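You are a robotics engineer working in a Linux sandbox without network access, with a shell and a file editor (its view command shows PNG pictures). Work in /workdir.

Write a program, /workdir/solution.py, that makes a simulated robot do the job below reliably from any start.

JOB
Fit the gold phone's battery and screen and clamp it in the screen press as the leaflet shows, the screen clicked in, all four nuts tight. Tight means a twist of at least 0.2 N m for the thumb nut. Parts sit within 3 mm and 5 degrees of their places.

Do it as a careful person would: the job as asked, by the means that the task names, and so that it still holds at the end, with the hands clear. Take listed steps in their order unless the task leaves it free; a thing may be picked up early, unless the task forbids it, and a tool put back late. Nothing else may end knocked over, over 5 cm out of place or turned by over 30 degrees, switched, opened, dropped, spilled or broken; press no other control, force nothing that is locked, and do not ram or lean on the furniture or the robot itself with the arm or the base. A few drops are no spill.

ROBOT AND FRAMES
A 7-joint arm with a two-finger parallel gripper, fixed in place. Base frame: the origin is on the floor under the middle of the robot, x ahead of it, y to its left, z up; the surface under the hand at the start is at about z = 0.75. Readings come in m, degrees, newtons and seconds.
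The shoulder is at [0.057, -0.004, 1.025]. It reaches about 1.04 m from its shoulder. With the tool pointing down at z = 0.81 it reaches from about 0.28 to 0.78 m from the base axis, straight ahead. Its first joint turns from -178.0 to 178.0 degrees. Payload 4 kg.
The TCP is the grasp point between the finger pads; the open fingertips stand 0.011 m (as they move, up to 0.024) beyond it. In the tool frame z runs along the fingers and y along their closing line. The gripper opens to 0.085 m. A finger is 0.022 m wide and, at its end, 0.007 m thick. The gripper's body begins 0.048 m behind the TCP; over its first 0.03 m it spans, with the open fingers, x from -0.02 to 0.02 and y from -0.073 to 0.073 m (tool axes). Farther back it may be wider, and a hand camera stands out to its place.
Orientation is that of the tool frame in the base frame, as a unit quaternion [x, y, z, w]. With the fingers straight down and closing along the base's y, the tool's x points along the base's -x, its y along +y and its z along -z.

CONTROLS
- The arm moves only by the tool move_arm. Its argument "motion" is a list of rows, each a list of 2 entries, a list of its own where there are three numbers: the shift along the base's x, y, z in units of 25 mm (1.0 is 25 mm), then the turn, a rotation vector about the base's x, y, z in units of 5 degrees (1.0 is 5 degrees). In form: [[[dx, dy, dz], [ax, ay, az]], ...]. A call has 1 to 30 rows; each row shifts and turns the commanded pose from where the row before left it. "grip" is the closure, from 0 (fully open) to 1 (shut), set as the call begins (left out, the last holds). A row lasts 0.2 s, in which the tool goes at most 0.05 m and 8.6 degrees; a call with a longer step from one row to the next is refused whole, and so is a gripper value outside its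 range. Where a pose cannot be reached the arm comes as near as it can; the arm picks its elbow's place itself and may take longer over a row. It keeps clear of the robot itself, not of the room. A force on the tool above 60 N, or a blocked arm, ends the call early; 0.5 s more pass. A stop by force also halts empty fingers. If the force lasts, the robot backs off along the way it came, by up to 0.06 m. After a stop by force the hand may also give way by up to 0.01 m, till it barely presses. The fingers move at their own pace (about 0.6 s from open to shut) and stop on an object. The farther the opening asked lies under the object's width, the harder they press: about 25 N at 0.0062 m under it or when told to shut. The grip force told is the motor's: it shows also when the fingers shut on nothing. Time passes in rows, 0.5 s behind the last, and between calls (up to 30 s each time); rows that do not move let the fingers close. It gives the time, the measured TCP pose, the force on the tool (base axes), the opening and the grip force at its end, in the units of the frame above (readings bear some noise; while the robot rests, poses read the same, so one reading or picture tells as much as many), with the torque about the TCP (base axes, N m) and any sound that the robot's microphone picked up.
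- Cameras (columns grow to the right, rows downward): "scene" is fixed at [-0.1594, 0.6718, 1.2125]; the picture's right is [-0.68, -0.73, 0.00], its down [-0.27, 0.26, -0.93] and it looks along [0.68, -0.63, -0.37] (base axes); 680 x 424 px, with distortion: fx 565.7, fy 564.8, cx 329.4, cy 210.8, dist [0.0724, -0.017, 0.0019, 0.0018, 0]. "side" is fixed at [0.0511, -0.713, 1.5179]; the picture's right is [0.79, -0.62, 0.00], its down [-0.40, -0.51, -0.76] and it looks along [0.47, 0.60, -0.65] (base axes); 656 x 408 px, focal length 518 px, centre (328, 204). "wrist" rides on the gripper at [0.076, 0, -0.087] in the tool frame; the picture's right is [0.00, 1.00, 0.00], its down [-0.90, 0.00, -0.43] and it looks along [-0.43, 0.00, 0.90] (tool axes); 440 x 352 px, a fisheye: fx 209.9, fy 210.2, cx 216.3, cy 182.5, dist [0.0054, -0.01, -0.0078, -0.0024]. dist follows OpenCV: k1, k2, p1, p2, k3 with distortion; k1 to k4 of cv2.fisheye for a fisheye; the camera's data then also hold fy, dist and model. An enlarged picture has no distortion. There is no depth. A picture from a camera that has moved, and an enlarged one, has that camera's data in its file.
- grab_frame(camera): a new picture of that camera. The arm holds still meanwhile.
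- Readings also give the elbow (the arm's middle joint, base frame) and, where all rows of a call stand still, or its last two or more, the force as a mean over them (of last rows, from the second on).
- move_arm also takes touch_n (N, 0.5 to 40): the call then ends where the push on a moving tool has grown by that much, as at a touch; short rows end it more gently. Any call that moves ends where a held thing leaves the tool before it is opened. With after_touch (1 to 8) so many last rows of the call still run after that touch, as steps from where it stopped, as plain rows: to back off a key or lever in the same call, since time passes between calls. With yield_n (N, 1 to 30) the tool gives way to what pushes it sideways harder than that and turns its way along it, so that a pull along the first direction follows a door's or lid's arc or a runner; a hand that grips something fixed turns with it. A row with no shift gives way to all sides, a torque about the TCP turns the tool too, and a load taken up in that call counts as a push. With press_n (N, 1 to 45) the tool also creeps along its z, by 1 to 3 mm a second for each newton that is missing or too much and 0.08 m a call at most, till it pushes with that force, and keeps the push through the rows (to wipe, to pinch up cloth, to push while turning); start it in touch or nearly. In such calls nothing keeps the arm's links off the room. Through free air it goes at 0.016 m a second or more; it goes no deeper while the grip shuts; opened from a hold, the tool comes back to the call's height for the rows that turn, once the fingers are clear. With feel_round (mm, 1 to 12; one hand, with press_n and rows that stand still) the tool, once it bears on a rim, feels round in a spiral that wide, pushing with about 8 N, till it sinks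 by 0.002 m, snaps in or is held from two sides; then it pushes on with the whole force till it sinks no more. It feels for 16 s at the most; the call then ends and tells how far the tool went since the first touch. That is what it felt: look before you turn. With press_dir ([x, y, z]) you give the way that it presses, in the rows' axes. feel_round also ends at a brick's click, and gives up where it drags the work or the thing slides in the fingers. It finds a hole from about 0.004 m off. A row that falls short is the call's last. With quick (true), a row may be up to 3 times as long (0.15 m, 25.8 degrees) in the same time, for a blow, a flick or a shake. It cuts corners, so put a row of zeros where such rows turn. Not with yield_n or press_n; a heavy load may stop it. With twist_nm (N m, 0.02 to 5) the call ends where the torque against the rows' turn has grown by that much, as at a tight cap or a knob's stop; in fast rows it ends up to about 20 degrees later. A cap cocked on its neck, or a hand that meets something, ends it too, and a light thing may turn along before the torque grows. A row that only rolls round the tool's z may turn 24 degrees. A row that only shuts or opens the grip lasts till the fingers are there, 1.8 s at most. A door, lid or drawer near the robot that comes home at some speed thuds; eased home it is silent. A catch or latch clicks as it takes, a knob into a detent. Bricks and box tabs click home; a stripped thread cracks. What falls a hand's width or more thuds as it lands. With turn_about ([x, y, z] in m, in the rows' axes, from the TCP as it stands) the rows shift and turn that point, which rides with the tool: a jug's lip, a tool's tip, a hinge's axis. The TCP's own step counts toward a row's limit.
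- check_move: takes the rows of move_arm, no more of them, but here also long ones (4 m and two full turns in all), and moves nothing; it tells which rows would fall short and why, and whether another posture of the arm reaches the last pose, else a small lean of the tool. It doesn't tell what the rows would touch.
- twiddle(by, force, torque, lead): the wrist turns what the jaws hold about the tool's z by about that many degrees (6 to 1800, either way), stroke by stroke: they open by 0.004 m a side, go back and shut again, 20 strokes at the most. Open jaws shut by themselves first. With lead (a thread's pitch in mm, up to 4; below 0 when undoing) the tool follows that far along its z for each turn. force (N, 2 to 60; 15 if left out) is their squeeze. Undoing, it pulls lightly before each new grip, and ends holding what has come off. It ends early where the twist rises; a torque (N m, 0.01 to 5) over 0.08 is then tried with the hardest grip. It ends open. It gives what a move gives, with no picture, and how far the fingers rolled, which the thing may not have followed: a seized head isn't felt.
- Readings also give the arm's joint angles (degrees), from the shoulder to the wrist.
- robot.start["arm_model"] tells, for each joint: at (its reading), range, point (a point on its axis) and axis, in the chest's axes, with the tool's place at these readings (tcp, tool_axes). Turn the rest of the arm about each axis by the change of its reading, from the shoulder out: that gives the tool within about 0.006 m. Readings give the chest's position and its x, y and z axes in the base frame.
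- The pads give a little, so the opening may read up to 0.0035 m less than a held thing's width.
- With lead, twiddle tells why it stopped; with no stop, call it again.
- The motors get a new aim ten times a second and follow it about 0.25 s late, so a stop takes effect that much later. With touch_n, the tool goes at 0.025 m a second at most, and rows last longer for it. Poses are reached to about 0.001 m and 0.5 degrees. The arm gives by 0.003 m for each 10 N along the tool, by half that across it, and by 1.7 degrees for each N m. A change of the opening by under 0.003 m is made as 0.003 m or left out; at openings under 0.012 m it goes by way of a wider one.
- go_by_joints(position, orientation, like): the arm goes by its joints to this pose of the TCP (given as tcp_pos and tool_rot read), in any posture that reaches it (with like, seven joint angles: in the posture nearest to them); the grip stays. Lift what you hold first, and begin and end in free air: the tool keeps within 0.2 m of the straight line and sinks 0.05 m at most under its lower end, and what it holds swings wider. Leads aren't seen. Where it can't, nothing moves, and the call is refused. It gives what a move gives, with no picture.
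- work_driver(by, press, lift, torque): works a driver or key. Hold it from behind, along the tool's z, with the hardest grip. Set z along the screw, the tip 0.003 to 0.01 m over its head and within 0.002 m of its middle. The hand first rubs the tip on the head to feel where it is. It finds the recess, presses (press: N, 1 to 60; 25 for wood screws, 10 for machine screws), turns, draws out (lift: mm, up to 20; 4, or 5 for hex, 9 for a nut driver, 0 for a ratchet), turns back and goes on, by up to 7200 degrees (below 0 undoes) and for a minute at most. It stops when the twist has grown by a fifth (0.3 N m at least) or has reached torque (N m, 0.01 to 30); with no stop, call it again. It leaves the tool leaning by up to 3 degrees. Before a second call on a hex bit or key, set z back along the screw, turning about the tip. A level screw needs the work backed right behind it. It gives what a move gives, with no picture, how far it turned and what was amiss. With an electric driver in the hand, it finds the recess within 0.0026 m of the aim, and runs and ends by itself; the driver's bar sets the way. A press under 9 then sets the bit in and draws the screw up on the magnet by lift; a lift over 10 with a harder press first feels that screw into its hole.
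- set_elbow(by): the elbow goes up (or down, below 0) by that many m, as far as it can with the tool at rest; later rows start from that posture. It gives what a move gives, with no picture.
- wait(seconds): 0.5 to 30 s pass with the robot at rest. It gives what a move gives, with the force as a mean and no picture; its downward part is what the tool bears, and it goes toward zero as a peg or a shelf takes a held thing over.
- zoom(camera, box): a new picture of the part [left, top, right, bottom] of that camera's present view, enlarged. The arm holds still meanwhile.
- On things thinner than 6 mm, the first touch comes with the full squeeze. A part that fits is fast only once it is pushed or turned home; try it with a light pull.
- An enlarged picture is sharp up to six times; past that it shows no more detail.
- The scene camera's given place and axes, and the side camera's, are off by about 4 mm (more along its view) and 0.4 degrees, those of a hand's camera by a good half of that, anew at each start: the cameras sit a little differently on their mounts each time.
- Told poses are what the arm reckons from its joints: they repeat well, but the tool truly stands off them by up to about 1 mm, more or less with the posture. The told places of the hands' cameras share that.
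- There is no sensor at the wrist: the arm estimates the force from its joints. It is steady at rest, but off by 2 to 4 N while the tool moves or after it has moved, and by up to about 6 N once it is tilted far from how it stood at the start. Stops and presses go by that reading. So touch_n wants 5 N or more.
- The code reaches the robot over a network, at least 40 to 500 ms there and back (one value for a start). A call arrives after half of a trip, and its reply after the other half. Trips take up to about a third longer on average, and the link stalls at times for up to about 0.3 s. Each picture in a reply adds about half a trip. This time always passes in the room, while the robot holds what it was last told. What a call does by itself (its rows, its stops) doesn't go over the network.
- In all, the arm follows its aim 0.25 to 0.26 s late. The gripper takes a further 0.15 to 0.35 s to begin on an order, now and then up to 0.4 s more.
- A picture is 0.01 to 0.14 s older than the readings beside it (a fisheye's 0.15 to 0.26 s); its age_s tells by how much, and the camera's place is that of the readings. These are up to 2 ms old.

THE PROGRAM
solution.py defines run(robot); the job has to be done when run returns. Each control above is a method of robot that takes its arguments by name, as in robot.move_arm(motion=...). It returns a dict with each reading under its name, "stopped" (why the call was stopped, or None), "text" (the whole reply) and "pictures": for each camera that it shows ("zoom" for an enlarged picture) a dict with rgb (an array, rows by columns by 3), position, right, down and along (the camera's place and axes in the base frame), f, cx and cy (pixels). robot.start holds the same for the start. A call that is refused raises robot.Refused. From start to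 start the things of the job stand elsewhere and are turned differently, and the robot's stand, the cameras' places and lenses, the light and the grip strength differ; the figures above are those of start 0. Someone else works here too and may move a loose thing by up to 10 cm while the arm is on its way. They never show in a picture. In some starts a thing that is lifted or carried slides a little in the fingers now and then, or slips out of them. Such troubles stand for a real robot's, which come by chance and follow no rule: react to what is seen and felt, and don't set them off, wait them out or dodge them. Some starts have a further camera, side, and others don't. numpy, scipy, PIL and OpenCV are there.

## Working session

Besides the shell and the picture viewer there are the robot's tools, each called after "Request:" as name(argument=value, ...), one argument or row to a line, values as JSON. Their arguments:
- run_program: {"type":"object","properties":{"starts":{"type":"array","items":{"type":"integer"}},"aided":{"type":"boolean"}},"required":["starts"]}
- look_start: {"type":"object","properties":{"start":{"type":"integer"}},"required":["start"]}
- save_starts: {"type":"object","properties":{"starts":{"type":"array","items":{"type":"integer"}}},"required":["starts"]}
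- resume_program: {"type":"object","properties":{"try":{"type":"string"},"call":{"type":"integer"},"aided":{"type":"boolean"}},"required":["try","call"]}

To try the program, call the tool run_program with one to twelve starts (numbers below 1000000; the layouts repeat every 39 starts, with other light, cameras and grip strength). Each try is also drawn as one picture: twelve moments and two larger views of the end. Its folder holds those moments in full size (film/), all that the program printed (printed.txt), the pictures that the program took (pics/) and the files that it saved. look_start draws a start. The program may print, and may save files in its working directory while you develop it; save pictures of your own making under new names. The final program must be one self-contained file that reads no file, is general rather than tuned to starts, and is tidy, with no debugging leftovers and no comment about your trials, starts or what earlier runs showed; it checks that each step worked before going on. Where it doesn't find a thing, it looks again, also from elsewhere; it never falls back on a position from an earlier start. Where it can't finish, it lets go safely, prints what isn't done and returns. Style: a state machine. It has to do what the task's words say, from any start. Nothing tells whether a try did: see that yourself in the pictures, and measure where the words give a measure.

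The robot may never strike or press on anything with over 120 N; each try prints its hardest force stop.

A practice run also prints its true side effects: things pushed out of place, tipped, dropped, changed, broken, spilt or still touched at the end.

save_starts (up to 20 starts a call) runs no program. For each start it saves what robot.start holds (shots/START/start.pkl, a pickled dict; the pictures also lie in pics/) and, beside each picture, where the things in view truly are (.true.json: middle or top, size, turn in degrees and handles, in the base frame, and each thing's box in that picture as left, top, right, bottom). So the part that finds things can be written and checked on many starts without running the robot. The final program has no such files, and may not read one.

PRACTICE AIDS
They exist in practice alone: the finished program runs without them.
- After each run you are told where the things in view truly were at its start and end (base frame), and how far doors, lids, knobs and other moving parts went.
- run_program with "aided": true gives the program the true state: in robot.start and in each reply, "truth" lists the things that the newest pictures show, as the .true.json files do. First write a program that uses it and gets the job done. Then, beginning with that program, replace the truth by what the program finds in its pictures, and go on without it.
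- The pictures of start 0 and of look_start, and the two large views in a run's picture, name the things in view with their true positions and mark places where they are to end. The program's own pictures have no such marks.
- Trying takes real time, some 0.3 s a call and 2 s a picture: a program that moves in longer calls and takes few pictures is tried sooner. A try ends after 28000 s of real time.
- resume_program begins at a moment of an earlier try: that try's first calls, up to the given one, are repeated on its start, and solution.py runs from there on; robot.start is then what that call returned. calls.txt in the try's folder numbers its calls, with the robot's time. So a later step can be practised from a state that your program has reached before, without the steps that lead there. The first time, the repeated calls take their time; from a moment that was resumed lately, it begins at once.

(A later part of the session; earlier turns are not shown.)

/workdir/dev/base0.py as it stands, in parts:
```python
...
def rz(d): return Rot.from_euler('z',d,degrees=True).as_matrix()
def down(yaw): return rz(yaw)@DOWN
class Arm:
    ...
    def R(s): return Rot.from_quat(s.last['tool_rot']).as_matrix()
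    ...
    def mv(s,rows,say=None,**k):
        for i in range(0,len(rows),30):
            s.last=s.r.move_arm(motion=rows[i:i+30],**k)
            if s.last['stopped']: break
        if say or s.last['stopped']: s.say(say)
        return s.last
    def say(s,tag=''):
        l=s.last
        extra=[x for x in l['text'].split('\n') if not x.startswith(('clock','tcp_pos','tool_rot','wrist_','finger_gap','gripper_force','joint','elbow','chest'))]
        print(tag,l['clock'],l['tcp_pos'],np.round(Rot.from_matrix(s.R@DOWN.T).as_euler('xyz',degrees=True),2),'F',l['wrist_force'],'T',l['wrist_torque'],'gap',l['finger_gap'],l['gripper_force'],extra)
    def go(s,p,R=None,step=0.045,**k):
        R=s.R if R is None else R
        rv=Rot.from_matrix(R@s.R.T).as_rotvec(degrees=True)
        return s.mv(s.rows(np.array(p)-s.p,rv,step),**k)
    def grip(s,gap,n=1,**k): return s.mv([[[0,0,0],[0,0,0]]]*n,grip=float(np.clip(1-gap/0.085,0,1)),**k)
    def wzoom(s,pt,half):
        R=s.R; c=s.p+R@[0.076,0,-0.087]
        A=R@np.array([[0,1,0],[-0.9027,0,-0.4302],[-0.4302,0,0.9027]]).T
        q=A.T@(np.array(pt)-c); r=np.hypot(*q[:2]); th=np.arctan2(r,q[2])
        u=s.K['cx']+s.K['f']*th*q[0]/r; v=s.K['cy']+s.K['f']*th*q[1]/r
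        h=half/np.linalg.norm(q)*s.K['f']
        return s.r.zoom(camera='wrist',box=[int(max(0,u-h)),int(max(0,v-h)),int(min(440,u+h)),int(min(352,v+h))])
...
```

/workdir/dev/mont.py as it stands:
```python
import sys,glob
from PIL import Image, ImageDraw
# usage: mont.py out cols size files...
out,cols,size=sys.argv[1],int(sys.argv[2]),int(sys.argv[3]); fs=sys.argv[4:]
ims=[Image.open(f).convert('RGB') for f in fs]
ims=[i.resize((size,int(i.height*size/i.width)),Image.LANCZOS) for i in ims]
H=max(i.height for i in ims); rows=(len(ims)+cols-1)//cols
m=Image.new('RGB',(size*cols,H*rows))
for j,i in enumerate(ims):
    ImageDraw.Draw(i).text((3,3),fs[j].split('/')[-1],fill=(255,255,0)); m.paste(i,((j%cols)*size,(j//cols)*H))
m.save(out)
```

```bash
cd /workdir; cut -c1-330 runs/004_start0/printed.txt | sed -E '/^step/s/ T .*//; /^grip/s/\[.*gap/gap/' ; python3 dev/mont.py pics/a.png 5 380 runs/004_start0/pics/*zoom.png
```

```text
a 3.0 [0.5003, -0.0002, 0.9506] [ -0.16  -0.   -90.16] F [-1.5, -1.3, 2.7] T [0.2, -0.2, -0.21] gap 0.0851 0.1 []
b 6.0 [0.5492, 0.0002, 0.9205] [ 2.3000e-01 -1.2000e-01 -1.7977e+02] F [-0.2, -2.0, 1.7] T [0.23, -0.07, -0.1] gap 0.0851 0.1 []
wait 7.6 [0.5495, -0.0001, 0.9207] [ 2.3000e-01 -1.2000e-01 -1.7977e+02] F [-0.3, -2.3, 1.0] T [0.23, -0.1, -0.11] gap 0.0851 0.0 ['mean force: [-0.36, -2.33, 1.0]']
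wait 9.2 [0.5495, -0.0001, 0.9207] [ 2.3000e-01 -1.2000e-01 -1.7977e+02] F [-0.4, -2.3, 1.0] T [0.25, -0.09, -0.12] gap 0.0851 0.1 ['mean force: [-0.36, -2.32, 1.01]']
zero 10.0 [0.5495, -0.0001, 0.9207] [ 2.3000e-01 -1.2000e-01 -1.7977e+02] F [-0.3, -2.3, 1.0] T [0.25, -0.08, -0.12] gap 0.0851 0.0 ['mean force: [-0.37, -2.31, 0.99]']
zero 10.8 [0.5495, -0.0001, 0.9207] [ 2.3000e-01 -1.2000e-01 -1.7977e+02] F [-0.4, -2.3, 1.0] T [0.25, -0.1, -0.11] gap 0.0851 0.0 ['mean force: [-0.36, -2.32, 0.98]']
step0+1 11.6 [0.5495, -0.0001, 0.9207] [ 2.3000e-01 -1.2000e-01 -1.7977e+02] F [-0.4, -2.3, 1.0]
step0+1 12.4 [0.5495, -0.0001, 0.9207] [ 2.3000e-01 -1.2000e-01 -1.7977e+02] F [-0.3, -2.3, 0.9]
step0+1 13.2 [0.55, -0.0009, 0.9205] [ 2.3000e-01 -1.2000e-01 -1.7977e+02] F [-0.4, -1.8, 1.2]
step0+1 14.0 [0.55, -0.0008, 0.9204] [ 2.3000e-01 -1.2000e-01 -1.7977e+02] F [-0.5, -1.6, 1.2]
step0+1 14.8 [0.5508, 0.0001, 0.9206] [ 2.3000e-01 -1.2000e-01 -1.7977e+02] F [-1.5, -1.2, 1.4]
step0-1 15.6 [0.5508, -0.0, 0.9206] [ 2.3000e-01 -1.2000e-01 -1.7977e+02] F [-1.5, -1.2, 1.4]
step0-1 16.4 [0.5502, -0.001, 0.9205] [ 2.3000e-01 -1.1000e-01 -1.7989e+02] F [-1.4, -0.6, 0.2]
step0-1 17.2 [0.5501, -0.0009, 0.9206] [ 2.3000e-01 -1.2000e-01 -1.7977e+02] F [-1.4, -0.6, 0.2]
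step0-1 18.0 [0.5494, -0.0002, 0.9206] [ 2.3000e-01 -1.2000e-01 -1.7977e+02] F [-0.7, -0.1, -0.5]
step0-1 18.9 [0.5494, -0.0002, 0.9206] [ 2.3000e-01 -1.2000e-01 -1.7977e+02] F [-0.7, -0.1, -0.5]
step0-1 19.6 [0.5494, -0.0002, 0.9205] [ 2.3000e-01 -1.2000e-01 -1.7977e+02] F [-0.7, -0.1, -0.5]
step1+1 20.4 [0.5494, -0.0002, 0.9205] [ 2.3000e-01 -1.2000e-01 -1.7977e+02] F [-0.7, -0.1, -0.5]
step1+1 21.3 [0.5489, 0.0008, 0.9208] [ 2.3000e-01 -1.2000e-01 -1.7977e+02] F [-1.7, -1.0, -0.5]
step1+1 22.1 [0.5489, 0.0007, 0.9208] [ 2.3000e-01 -1.2000e-01 -1.7977e+02] F [-1.7, -1.0, -0.5]
step1+1 22.9 [0.5489, 0.0007, 0.9208] [ 2.3000e-01 -1.2000e-01 -1.7977e+02] F [-1.7, -1.0, -0.5]
step1+1 23.7 [0.5489, 0.0007, 0.9208] [ 2.3000e-01 -1.2000e-01 -1.7977e+02] F [-1.7, -1.1, -0.5]
step1-1 24.5 [0.5489, 0.0007, 0.9208] [ 2.3000e-01 -1.2000e-01 -1.7977e+02] F [-1.7, -1.0, -0.5]
step1-1 25.3 [0.5489, 0.0007, 0.9208] [ 2.3000e-01 -1.2000e-01 -1.7977e+02] F [-1.7, -1.1, -0.5]
step1-1 26.1 [0.5489, 0.0007, 0.9208] [ 2.3000e-01 -1.2000e-01 -1.7977e+02] F [-1.7, -1.1, -0.5]
step1-1 26.9 [0.5489, 0.0007, 0.9208] [ 2.3000e-01 -1.2000e-01 -1.7977e+02] F [-1.7, -1.0, -0.5]
step1-1 27.7 [0.5496, -0.0003, 0.9206] [ 2.3000e-01 -1.1000e-01 -1.7989e+02] F [-1.7, -1.3, -1.5]
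step1-1 28.5 [0.5487, -0.0008, 0.9206] [ 2.3000e-01 -1.2000e-01 -1.7977e+02] F [-1.1, -0.5, -0.9]
step2+1 29.3 [0.5488, -0.0007, 0.9207] [ 2.3000e-01 -1.2000e-01 -1.7977e+02] F [-1.1, -0.5, -0.9]
step2+1 30.1 [0.5488, -0.0009, 0.9217] [ 2.3000e-01 -1.2000e-01 -1.7977e+02] F [-0.8, -0.8, -0.8]
step2+1 30.9 [0.5488, -0.0009, 0.9218] [ 2.3000e-01 -1.2000e-01 -1.7977e+02] F [-0.8, -0.8, -1.0]
step2+1 31.7 [0.5488, -0.0009, 0.9217] [ 2.3000e-01 -1.2000e-01 -1.7977e+02] F [-0.7, -0.8, -1.0]
step2+1 32.5 [0.5488, -0.0009, 0.9218] [ 2.3000e-01 -1.2000e-01 -1.7977e+02] F [-0.7, -0.8, -1.0]
step2-1 33.3 [0.5488, -0.0009, 0.9217] [ 2.3000e-01 -1.2000e-01 -1.7977e+02] F [-0.8, -0.8, -1.1]
step2-1 34.1 [0.5488, -0.0009, 0.9217] [ 2.3000e-01 -1.2000e-01 -1.7977e+02] F [-0.7, -0.8, -1.1]
step2-1 34.9 [0.5488, -0.0009, 0.9217] [ 2.3000e-01 -1.2000e-01 -1.7977e+02] F [-0.7, -0.8, -1.0]
step2-1 35.7 [0.5487, -0.0008, 0.9207] [ 2.3000e-01 -1.2000e-01 -1.7977e+02] F [-0.2, -0.7, -0.7]
step2-1 36.5 [0.5487, -0.0008, 0.9208] [ 2.3000e-01 -1.2000e-01 -1.7977e+02] F [-0.1, -0.7, -0.7]
step2-1 37.4 [0.5487, -0.0008, 0.9208] [ 2.3000e-01 -1.2000e-01 -1.7977e+02] F [-0.2, -0.7, -0.7]
grip0.1 38.5 gap 0.0773 0.1 ['mean force: [-0.16, -0.74, -0.65]']
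grip0.2 39.8 gap 0.068 0.1 ['mean force: [-0.18, -0.75, -0.64]']
grip0.3 41.0 gap 0.0599 0.0 ['mean force: [-0.17, -0.76, -0.66]']
grip0.4 42.5 gap 0.0512 0.0 ['mean force: [-0.19, -0.79, -0.66]']
grip0.5 43.7 gap 0.0431 0.1 ['mean force: [-0.18, -0.78, -0.65]']
grip0.6 44.9 gap 0.0339 0.2 ['mean force: [-0.2, -0.78, -0.65]']
grip0.7 46.1 gap 0.0252 0.0 ['mean force: [-0.22, -0.79, -0.66]']
grip0.8 47.6 gap 0.0171 0.2 ['mean force: [-0.21, -0.78, -0.65]']
grip0.9 48.8 gap 0.0081 0.1 ['mean force: [-0.23, -0.78, -0.65]']
grip1.0 50.0 gap 0.0 19.8 ['mean force: [-0.22, -0.79, -0.64]']
grip0.5 51.6 gap 0.0423 0.1 ['mean force: [-0.24, -0.77, -0.62]']
grip0 53.0 gap 0.0851 0.0 ['mean force: [-0.25, -0.75, -0.61]']
61.63102746009827
over 55.0 [0.4747, 0.0164, 0.8294] [-1.1000e-01  0.0000e+00 -1.7989e+02] F [-1.0, 0.0, 1.2] T [0.0, -0.23, -0.19] gap 0.0423 0.1 []
down 56.2 [0.4751, 0.0158, 0.7801] [-1.1000e-01 -1.1000e-01 -1.7989e+02] F [-1.2, -0.8, 1.4] T [0.05, -0.17, -0.12] gap 0.0423 0.1 []
shut 57.4 [0.4753, 0.0156, 0.78] [-1.1000e-01 -1.1000e-01 -1.7989e+02] F [-1.3, -0.8, 1.4] T [0.06, -0.21, -0.13] gap 0.028 24.7 ['mean force: [-1.29, -0.78, 1.39]']
up 59.1 [0.4745, 0.0167, 0.9999] [-1.1000e-01  0.0000e+00 -1.7989e+02] F [-1.6, 0.7, -1.4] T [-0.08, -0.23, -0.05] gap 0.028 24.6 []
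show 61.9 [0.4507, 0.1991, 1.0998] [ -70.98  -50.6  -142.89] F [-0.3, 0.4, 3.3] T [-0.25, -0.52, -0.22] gap 0.028 24.7 []
back 64.7 [0.4748, 0.0158, 1.0001] [  0.23  -0.23 179.66] F [-1.5, -1.1, 0.8] T [0.18, -0.21, -0.19] gap 0.028 24.9 []
put 68.1 [0.475, 0.0166, 0.7799] [   0.23   -0.   -179.89] F [-1.3, -1.3, 1.0] T [0.17, -0.08, -0.15] gap 0.028 25.1 ["stopped in row 1: the force on the tool changed by as much as was asked; the commanded pose now lies on the row's line, as far along as the tool got"]
open 69.5 [0.4751, 0.0166, 0.7799] [   0.23   -0.   -179.89] F [-1.0, -1.3, 0.3] T [0.16, -0.09, -0.15] gap 0.0451 0.1 ['mean force: [-1.06, -1.32, 0.46]']
nut 76.0 [0.4766, -0.0754, 0.7789] [-1.1000e-01  0.0000e+00 -1.7977e+02] F [-2.1, -0.9, 0.9] T [0.04, -0.42, -0.22] gap 0.026 24.6 ['mean force: [-2.19, -0.84, 0.93]']
up 78.0 [0.4743, 0.016, 0.9993] [-1.1000e-01  0.0000e+00 -1.7977e+02] F [-0.8, -3.0, 0.0] T [0.36, -0.2, -0.2] gap 0.026 24.7 []
show 80.9 [0.4506, 0.1999, 1.1] [ -71.15  -50.87 -142.43] F [0.8, -1.5, 1.8] T [-0.1, -0.43, -0.25] gap 0.026 25.1 []
back 83.8 [0.4753, 0.0157, 1.0008] [ 1.1e-01  3.4e-01 -1.8e+02] F [-1.3, 1.2, 0.7] T [-0.22, -0.18, -0.27] gap 0.026 25.0 []
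put 87.2 [0.4762, -0.0738, 0.7787] [  0.    -0.23 180.  ] F [-1.9, -0.9, 0.8] T [0.09, -0.34, -0.16] gap 0.0255 24.9 ["stopped in row 1: the force on the tool changed by as much as was asked; the commanded pose now lies on the row's line, as far along as the tool got"]
open 88.4 [0.4763, -0.0738, 0.7787] [  0.    -0.23 180.  ] F [-1.9, -1.0, 0.8] T [0.08, -0.33, -0.15] gap 0.0448 0.1 ['mean force: [-1.92, -0.94, 0.76]']
table 0 97.8 [0.4004, -0.0902, 0.7613] [-1.1e-01  0.0e+00  1.8e+02] F [-1.3, -1.4, 1.7] T [0.19, -0.2, -0.21] gap 0.0848 0.1 ["stopped in row 24: the force on the tool changed by as much as was asked; the commanded pose now lies on the row's line, as far along as the tool got"]
w 98.9 [0.4004, -0.0903, 0.7613] [-1.1e-01  0.0e+00  1.8e+02] F [-1.0, -1.4, 1.6] T [0.17, -0.18, -0.22] gap 0.0848 0.3 ['mean force: [-1.09, -1.41, 1.56]']
table 0.15 106.1 [0.4003, -0.09, 0.7655] [-1.1e-01  0.0e+00  1.8e+02] F [-1.1, -0.2, 1.9] T [0.06, -0.16, -0.05] gap 0.0728 0.0 ["stopped in row 18: the force on the tool changed by as much as was asked; the commanded pose now lies on the row's line, as far along as the tool got"]
w 107.2 [0.4004, -0.09, 0.7655] [ -0.23   0.   180.  ] F [-1.1, -0.4, 1.8] T [0.05, -0.16, -0.05] gap 0.0728 0.0 ['mean force: [-1.14, -0.31, 1.85]']
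table 0.3 114.0 [0.4002, -0.0903, 0.769] [ -0.23   0.   180.  ] F [-1.2, 0.8, 2.4] T [-0.24, -0.2, -0.15] gap 0.0596 0.1 ["stopped in row 16: the force on the tool changed by as much as was asked; the commanded pose now lies on the row's line, as far along as the tool got"]
w 115.1 [0.4002, -0.0903, 0.769] [ -0.23   0.   180.  ] F [-1.2, 0.8, 2.4] T [-0.22, -0.2, -0.16] gap 0.0596 0.2 ['mean force: [-1.2, 0.78, 2.41]']
table 0.45 121.6 [0.4008, -0.09, 0.7714] [-1.1e-01  1.1e-01  1.8e+02] F [0.0, -0.8, 2.5] T [0.0, -0.13, -0.24] gap 0.0468 0.7 ["stopped in row 14: the force on the tool changed by as much as was asked; the commanded pose now lies on the row's line, as far along as the tool got"]
w 122.7 [0.4008, -0.09, 0.7714] [-1.1e-01  1.1e-01  1.8e+02] F [0.1, -1.0, 2.3] T [0.01, -0.14, -0.22] gap 0.0468 0.5 ['mean force: [0.08, -0.97, 2.3]']
table 0.6 128.7 [0.4, -0.0898, 0.7733] [  -0.34   -0.23 -180.  ] F [-0.5, -0.9, 1.7] T [0.01, -0.06, -0.18] gap 0.0336 0.6 ["stopped in row 12: the force on the tool changed by as much as was asked; the commanded pose now lies on the row's line, as far along as the tool got"]
w 129.8 [0.4001, -0.0898, 0.7733] [  -0.34   -0.23 -180.  ] F [-0.4, -0.9, 1.5] T [-0.01, -0.07, -0.18] gap 0.0336 0.3 ['mean force: [-0.43, -0.92, 1.61]']
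table 0.8 135.9 [0.4003, -0.0903, 0.7744] [  -0.34   -0.23 -179.88] F [-1.1, -0.7, 1.5] T [0.11, -0.24, -0.09] gap 0.0168 0.0 ["stopped in row 12: the force on the tool changed by as much as was asked; the commanded pose now lies on the row's line, as far along as the tool got"]
w 137.0 [0.4004, -0.0903, 0.7744] [  -0.34   -0.23 -180.  ] F [-1.2, -0.6, 1.3] T [0.1, -0.24, -0.09] gap 0.0168 0.0 ['mean force: [-1.19, -0.69, 1.45]']
table 1.0 142.5 [0.3996, -0.0896, 0.774] [-3.4e-01 -1.1e-01 -1.8e+02] F [-0.6, -0.8, 1.9] T [0.0, -0.11, -0.19] gap 0.0 20.2 ["stopped in row 10: the force on the tool changed by as much as was asked; the commanded pose now lies on the row's line, as far along as the tool got"]
w 143.6 [0.3997, -0.0896, 0.774] [-3.4e-01 -1.1e-01 -1.8e+02] F [-0.5, -0.7, 1.7] T [-0.01, -0.14, -0.2] gap 0.0 20.0 ['mean force: [-0.55, -0.7, 1.73]']
165.23723435401917
```

View /workdir/pics/a.png

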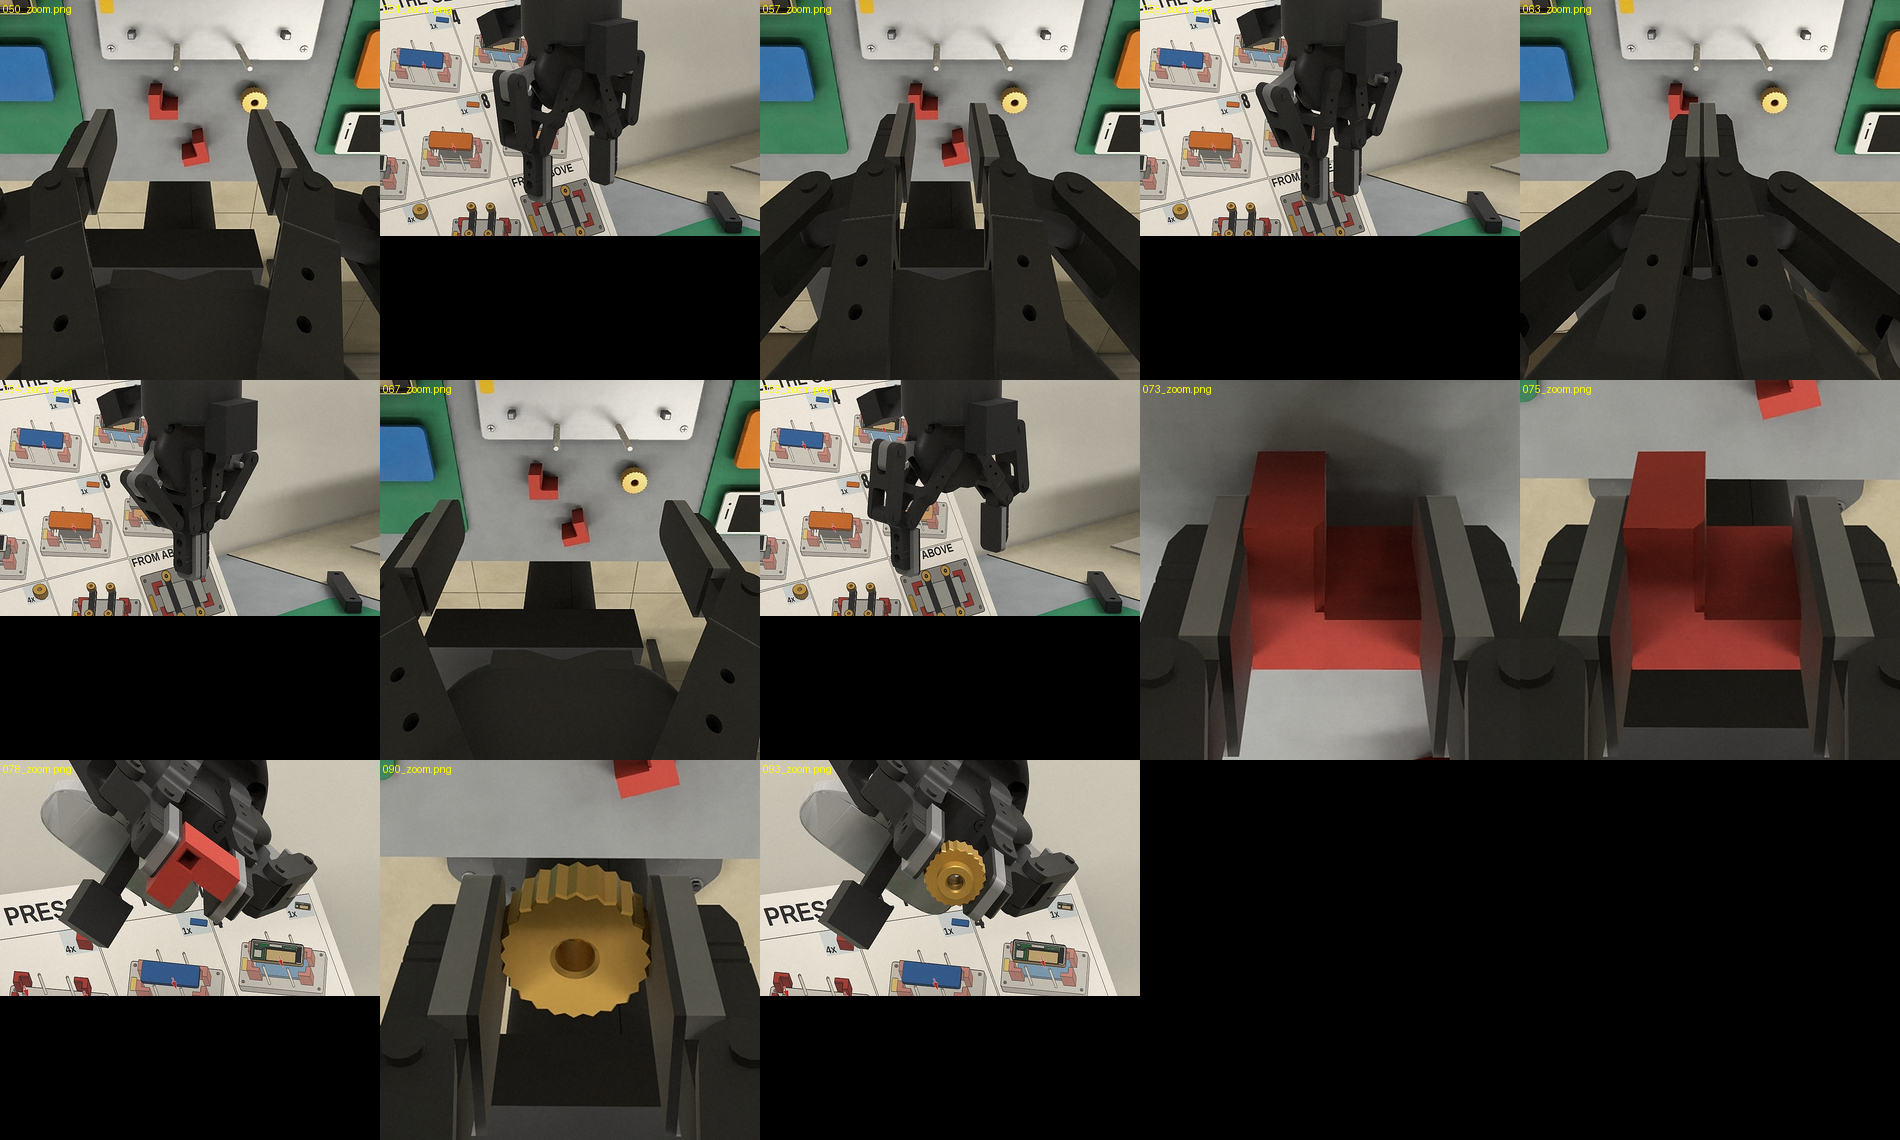

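```bash
cd /workdir
python3 - <<'E'
import json,glob,pickle,numpy as np
from scipy.spatial.transform import Rotation as Rot
for s in range(20):
    d=pickle.load(open(f'shots/{s}/start.pkl','rb'))
    T={}
    for f in glob.glob(f'shots/{s}/pics/*.true.json'):
        for t in json.load(open(f))['things']:
            T[(t['name'],tuple(t.get('centre',[0])))]=t
    w=d['pictures']['wrist']; R=Rot.from_quat(d['tool_rot']).as_matrix()
    o=f"{s} {np.round(R.T@(w['position']-d['tcp_pos']),4)} {np.round(R.T@w['along'],3)} {w['f']} {w['cx']} {w['cy']}"
    for k,t in sorted(T.items()):
        v=np.array(t['centre'][:2])-[0.06,0]; r=np.hypot(*v)
        if r>0.71 and t['name'] in('clamp bar','corner stop'):
            az=np.degrees(np.arctan2(v[1],v[0]))
            o+=f" {t['name'][-4:]} r{r:.2f} phi{(t['yaw']+90-az+90)%180-90:.0f}"
    print(o)
E
cat > dev/ba0.py <<'E'
import json,numpy as np,cv2
from scipy.optimize import least_squares
from scipy.spatial.transform import Rotation as Rot
D='runs/003_start0/pics/'
def ortho(n,z,c,half,res=0.0002,out=None):
    K=json.load(open(D+n+'_zoom.json')); im=cv2.imread(D+n+'_zoom.png')
    xs=np.arange(-half[0],half[0],res); ys=np.arange(-half[1],half[1],res)
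    X,Y=np.meshgrid(xs+c[0],ys+c[1],indexing='ij'); P=np.stack([X,Y,np.full_like(X,z)],-1)-K['position']
    q=P@np.array([K['right'],K['down'],K['along']]).T
    return cv2.remap(im,(K['cx']-.5+K['f']*q[...,0]/q[...,2]).astype('f4'),(K['cy']-.5+K['f']*q[...,1]/q[...,2]).astype('f4'),cv2.INTER_CUBIC)
# hand-picked: screws(4) pegtop(4) studtop(4)
obs={'003':[(75,181),(356,181),(101.5,344.5),(331.5,344.5),(107.5,206),(324,206),(123.5,326),(309,326),(157,157),(271,157),(171,355),(259,355)],
'007':[(77,229.5),(169.5,77),(270.5,392),(371,295),(112,233),(181,128),(265,365),(338,292),(138,303),(252,146),(212,362),(330,235)],
'010':[(79,320),(256,88.5),(179.5,410),(357,236),(108,314),(247,141),(183,383),(322,242),(108,251),(177,157),(230,372),(299,307)],
'014':[(49,122),(380,122),(80,277.5),(352,277.5),(88,153),(341,153),(105,264),(326,264),(146,151),(279,151),(163,326),(267,326)]}
obs['007']=[(77,229.5),(169.5,77),(270.5,392),(371,295),(112,233),(181,128),(265,365),(338,292),(138,303),(252,146),(212,362),(330,235)]
o=obs['007']; obs['007']=[o[1],o[3],o[0],o[2],o[5],o[7],o[4],o[6],o[9],o[11],o[8],o[10]]
Ks={n:json.load(open(D+n+'_zoom.json')) for n in obs}
def res(x):
    P=x[6:].reshape(-1,3); r=[x[:3]/0.003*.5,x[3:6]/0.005*.5]
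    for n,uv in obs.items():
        K=Ks[n]; q=((P-K['position'])@np.array([K['right'],K['down'],K['along']]).T-x[:3])@Rot.from_rotvec(x[3:6]).as_matrix()
        r.append((q[:,:2]/q[:,2:]*K['f']+[K['cx'],K['cy']]-uv).ravel())
    return np.concatenate(r)
s=least_squares(res,np.r_[np.zeros(6),np.tile([0.59,-0.02,0.77],12)])
print(np.round(s.x[:6]*1000,2),np.std(s.fun)); P=s.x[6:].reshape(-1,3); print(P[:4].mean(0)); print(np.round((P-P[:4].mean(0))*1000,1))
E
python3 dev/ba0.py
```

```text
0 [ 0.0752 -0.0005 -0.0876] [-0.43   0.001  0.903] 209.9 216.3 182.5  bar r0.76 phi-8
1 [ 0.0749  0.0006 -0.0876] [-0.429  0.     0.903] 209.9 216.3 182.5
2 [ 0.0756  0.001  -0.0875] [-0.43  -0.001  0.903] 209.9 216.3 182.5  bar r0.81 phi79  bar r0.73 phi-50
3 [ 0.0755  0.0011 -0.0875] [-0.43  -0.     0.903] 209.9 216.3 182.5  bar r0.82 phi-12
4 [ 0.076   0.001  -0.0876] [-0.43   0.001  0.903] 209.9 216.3 182.5  bar r0.76 phi-82
5 [ 0.0758  0.0008 -0.0874] [-0.43   0.001  0.903] 209.9 216.3 182.5  bar r0.79 phi58
6 [ 0.0747 -0.0006 -0.0876] [-0.429 -0.002  0.903] 209.9 216.3 182.5  bar r0.81 phi79 stop r0.74 phi54 stop r0.82 phi-33
7 [ 0.0747 -0.0001 -0.0876] [-0.43   0.     0.903] 209.9 216.3 182.5  bar r0.88 phi-41
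8 [ 0.0765 -0.0001 -0.0872] [-0.431 -0.001  0.902] 209.9 216.3 182.5
9 [ 0.0759  0.0005 -0.0878] [-0.43   0.002  0.903] 209.9 216.3 182.5  bar r0.78 phi-80
10 [ 0.0748 -0.0001 -0.0875] [-0.43   0.001  0.903] 209.9 216.3 182.5  bar r0.83 phi56  bar r0.75 phi-65 stop r0.71 phi55
11 [ 0.0754  0.0007 -0.088 ] [-0.429 -0.     0.903] 209.9 216.3 182.5  bar r0.74 phi76  bar r0.86 phi24
12 [ 0.0757 -0.0009 -0.0875] [-0.43   0.001  0.903] 209.9 216.3 182.5  bar r0.78 phi-72  bar r0.89 phi-78
13 [ 0.0758 -0.0008 -0.0877] [-0.43  -0.     0.903] 209.9 216.3 182.5  bar r0.77 phi60
14 [ 0.0746  0.0002 -0.0875] [-0.431  0.001  0.902] 209.9 216.3 182.5  bar r0.72 phi67
15 [ 0.0751  0.0014 -0.0874] [-0.429 -0.001  0.904] 209.9 216.3 182.5  bar r0.76 phi-70
16 [ 0.0766  0.0003 -0.0877] [-0.432 -0.     0.902] 209.9 216.3 182.5
17 [ 0.0764  0.0008 -0.0877] [-0.429 -0.001  0.903] 209.9 216.3 182.5  bar r0.73 phi-51  bar r0.85 phi-22
18 [ 0.0762 -0.0007 -0.0873] [-0.431 -0.001  0.903] 209.9 216.3 182.5
19 [ 0.0749 -0.0006 -0.0874] [-0.43   0.001  0.903] 209.9 216.3 182.5  bar r0.77 phi35
[-0.27 -2.69  1.02 -1.93 -5.57 -3.53] 0.5412944019193128
[ 0.58457404 -0.02539151  0.76235656]
[[-50.3 -88.6   0.1]
 [-50.4  88.6  -0.4]
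 [ 50.4 -88.6   0.3]
 [ 50.3  88.6  -0. ]
 [-35.8 -67.4   8.8]
 [-35.8  67.3   8.1]
 [ 35.9 -68.3   6.2]
 [ 35.8  68.1   5.9]
 [-48.6 -28.1  48.1]
 [-48.4  28.3  47.9]
 [ 47.6 -27.5  48.2]
 [ 47.6  27.9  47.8]]
```

View /workdir/runs/004_start0/film.png

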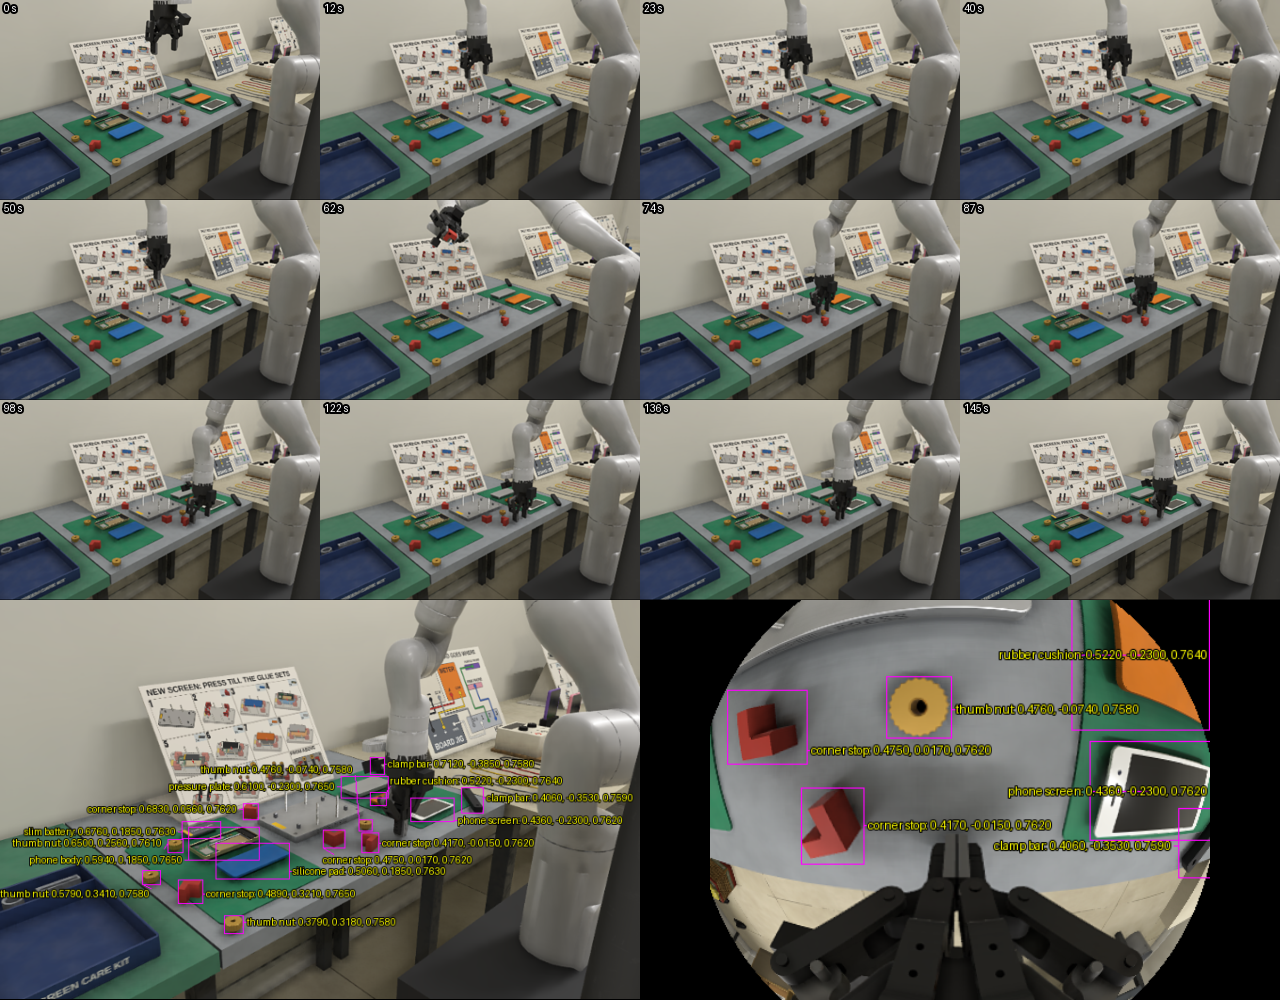

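```bash
cd /workdir; cat > dev/ortho0.py <<'E'
import json,numpy as np,cv2
from scipy.spatial.transform import Rotation as Rot
D='runs/003_start0/pics/'
x=np.array([-0.27,-2.69,1.02,-1.93,-5.57,-3.53])/1000
def ortho(n,z,c,half,res,yaw=0,tick=10):
    K=json.load(open(D+n+'_zoom.json')); im=cv2.imread(D+n+'_zoom.png')
    us=np.arange(-half[0],half[0]+1e-6,res); vs=np.arange(half[1],-half[1]-1e-6,-res)
    U,V=np.meshgrid(us,vs); a=np.radians(yaw)
    X=c[0]+(U*np.cos(a)-V*np.sin(a))/1000; Y=c[1]+(U*np.sin(a)+V*np.cos(a))/1000
    P=np.stack([X,Y,np.full_like(X,z)],-1)-K['position']
    q=(P@np.array([K['right'],K['down'],K['along']]).T-x[:3])@Rot.from_rotvec(x[3:6]).as_matrix()
    o=cv2.remap(im,(K['cx']-.5+K['f']*q[...,0]/q[...,2]).astype('f4'),(K['cy']-.5+K['f']*q[...,1]/q[...,2]).astype('f4'),cv2.INTER_CUBIC)
    o=(255*(o/255.)**0.7).astype('u1')
    for u in range(-100,101,tick):
        for v in range(-100,101,tick):
            cv2.drawMarker(o,(int(round((u+half[0])/res)),int(round((half[1]-v)/res))),(255,255,0) if u or v else (0,0,255),cv2.MARKER_CROSS,7)
    return o
A=[ortho('023',.768,(.594,.185),(66,34),.15,90),ortho('032',.763,(.436,-.23),(66,34),.15,90)]
B=[ortho('034',.765,(.406,-.353),(66,22),.15,-44),ortho('025',.765,(.676,.185),(66,22),.15,90)]
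C=[ortho('028',.774,(.475,.016),(22,22),.1,0,5),ortho('030',.766,(.476,-.074),(22,22),.1,0,5),ortho('014',.762,(.5846,-.0254),(110,66),.3,90)]
rows=[np.hstack(r) for r in (A,B,C)]; W=max(r.shape[1] for r in rows)
cv2.imwrite('pics/a.png',np.vstack([np.pad(r,((0,0),(0,W-r.shape[1]),(0,0))) for r in rows]))
E
python3 dev/ortho0.py
```

```text
(no output)
```

View /workdir/pics/a.png

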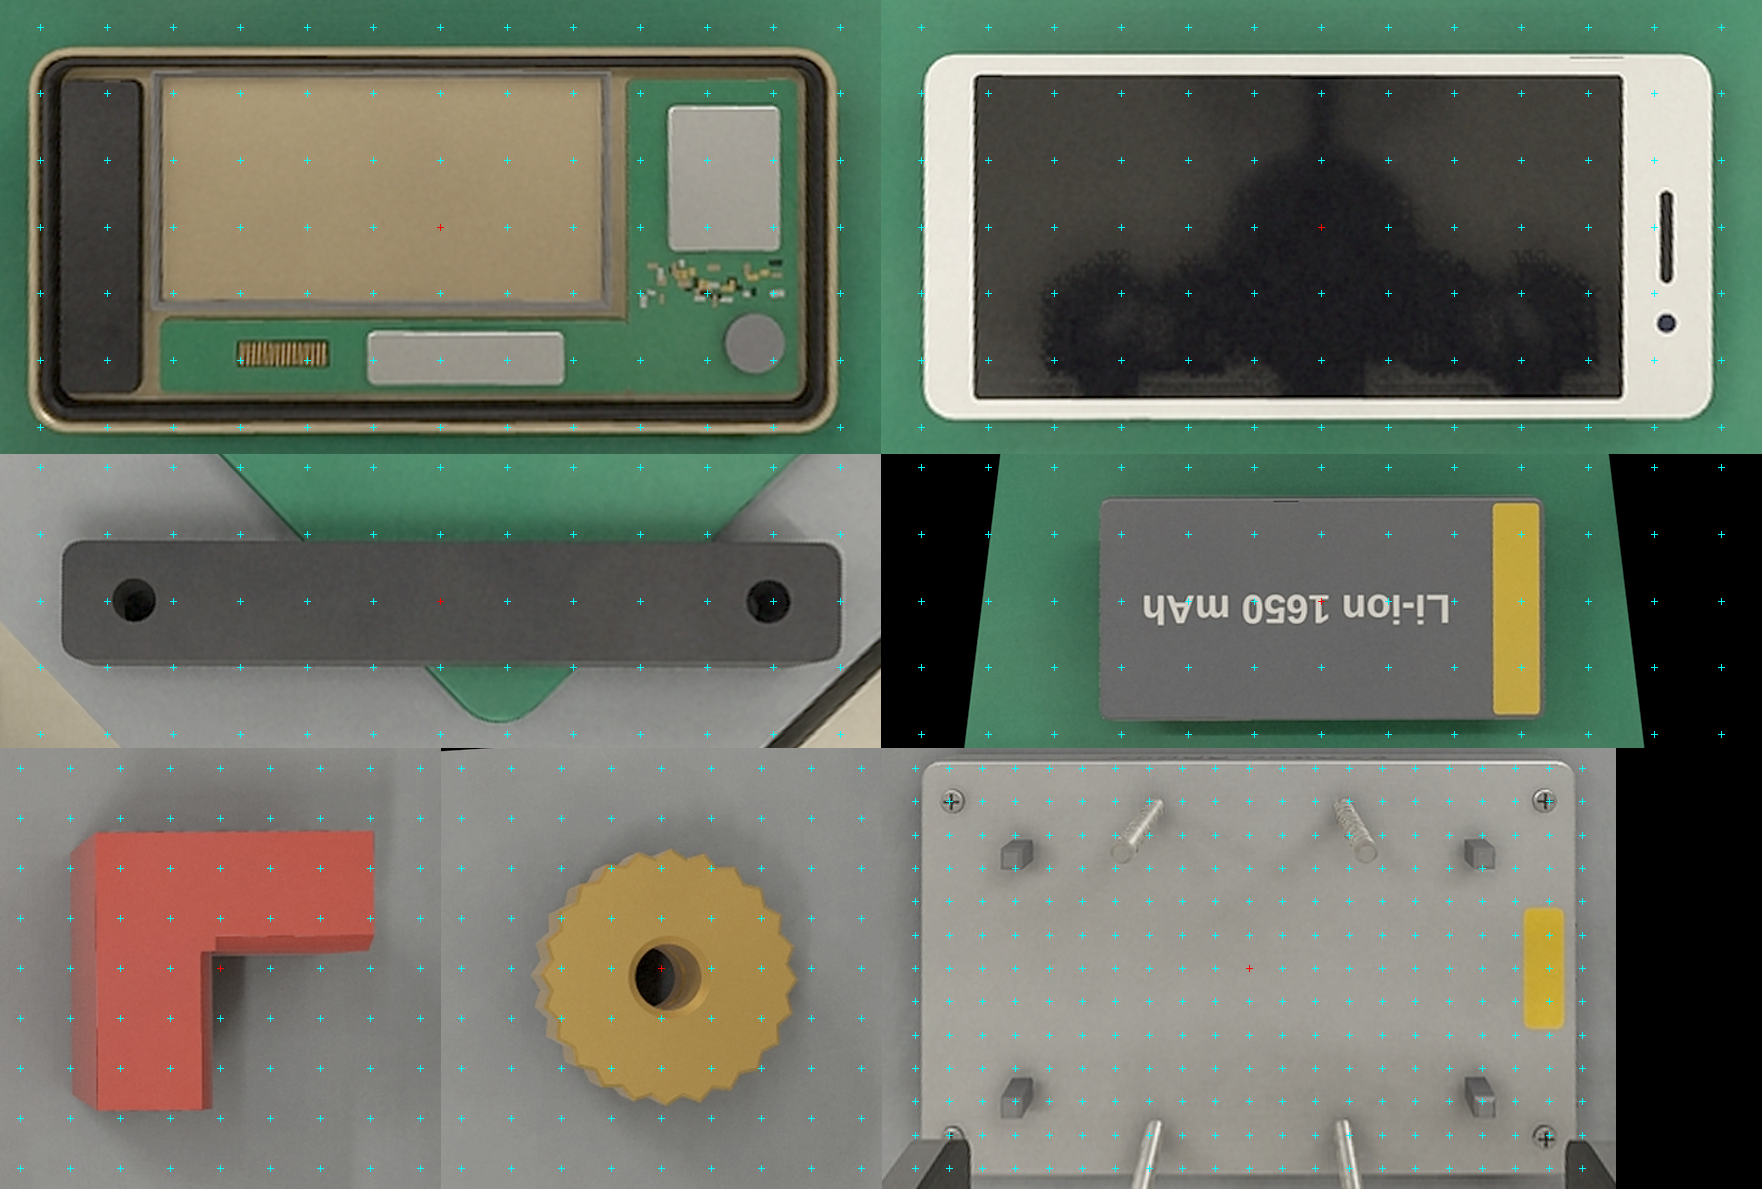

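```bash
cd /workdir
cat > dev/e3.py <<'E'
def run(robot):
    a=Arm(robot); t=time.time(); log=[]
    Z=[[[0,0,0],[0,0,0]]]
    T={t['name']:t for t in robot.start['truth']}
    pad=T['silicone pad']; C=np.array(pad['centre'])+rz(pad['yaw']+90)@[0.0786,-0.2104,0]; C[2]=0.762
    def shot(tag,pt,h):
        a.mv(Z); r=a.wzoom(pt,h); l={k:v for k,v in a.last.items() if k not in('pictures','truth')}
        log.append(dict(tag=tag,pic=r['pictures']['zoom'],read=l,pt=pt))
    a.last=robot.set_elbow(by=0.3); a.say('elbow'); print(a.last['text'])
    a.go([0.5,0,0.98],down(-90 if a.last['joint angles'][6]>0 else 90)); a.go([0.5,0,0.95],down(180))
    def view(tag,pt,yaw,tilt,z,h,off=0.0):
        R=Rot.from_rotvec(tilt,degrees=True).as_matrix()@down(180+yaw); p=np.array(pt)+[0,0,z]-R@[0.076-off,0,-0.087]
        a.go(p,R); shot(tag,pt,h); print(tag,a.last['joint angles'])
    for yaw,tilt,z,off in [(0,(0,0,0),.24,0),(50,(0,0,0),.22,.04),(100,(0,0,0),.22,.04),(145,(0,0,0),.22,.04),(50,(0,0,0),.22,.04),(-50,(0,0,0),.22,.04),(-100,(0,0,0),.22,.04),(-145,(0,0,0),.22,.04),(-90,(25,0,0),.24,0),(-90,(-25,0,0),.24,.08),(0,(0,-25,0),.24,-.06),(0,(25,0,0),.24,0),(0,(-25,0,0),.24,0),(90,(0,-25,0),.24,0),(0,(0,0,0),.36,0),(0,(0,0,0),.19,.03)]:
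        view('press',C,yaw,tilt,z,0.11,off)
    a.last=robot.set_elbow(by=-0.05); view('press',C,0,(0,0,0),.22,.11,.04); view('press',C,-60,(0,0,0),.22,.11,.04)
    a.last=robot.set_elbow(by=0.3)
    a.go(C+[0.08,0,0.12],down(180))
    for g in (0.085,0.058,0.03):
        a.grip(g); shot('fingers',a.p-[0,0,0.005],g/2+0.018)
    a.grip(0.085)
    for n,h in [('silicone pad',.07),('phone body',.07),('slim battery',.045),('pressure plate',.07),('rubber cushion',.07),('phone screen',.07)]:
        view(n,T[n]['centre'],0,(0,0,0),.2,h,0.0); view(n,T[n]['centre'],-60,(0,0,0),.19,h,0.09)
    pickle.dump(log,open('log.pkl','wb'))
    print(time.time()-t)
E
cat dev/base0.py dev/e3.py > solution.py
```

```text
(no output)
```

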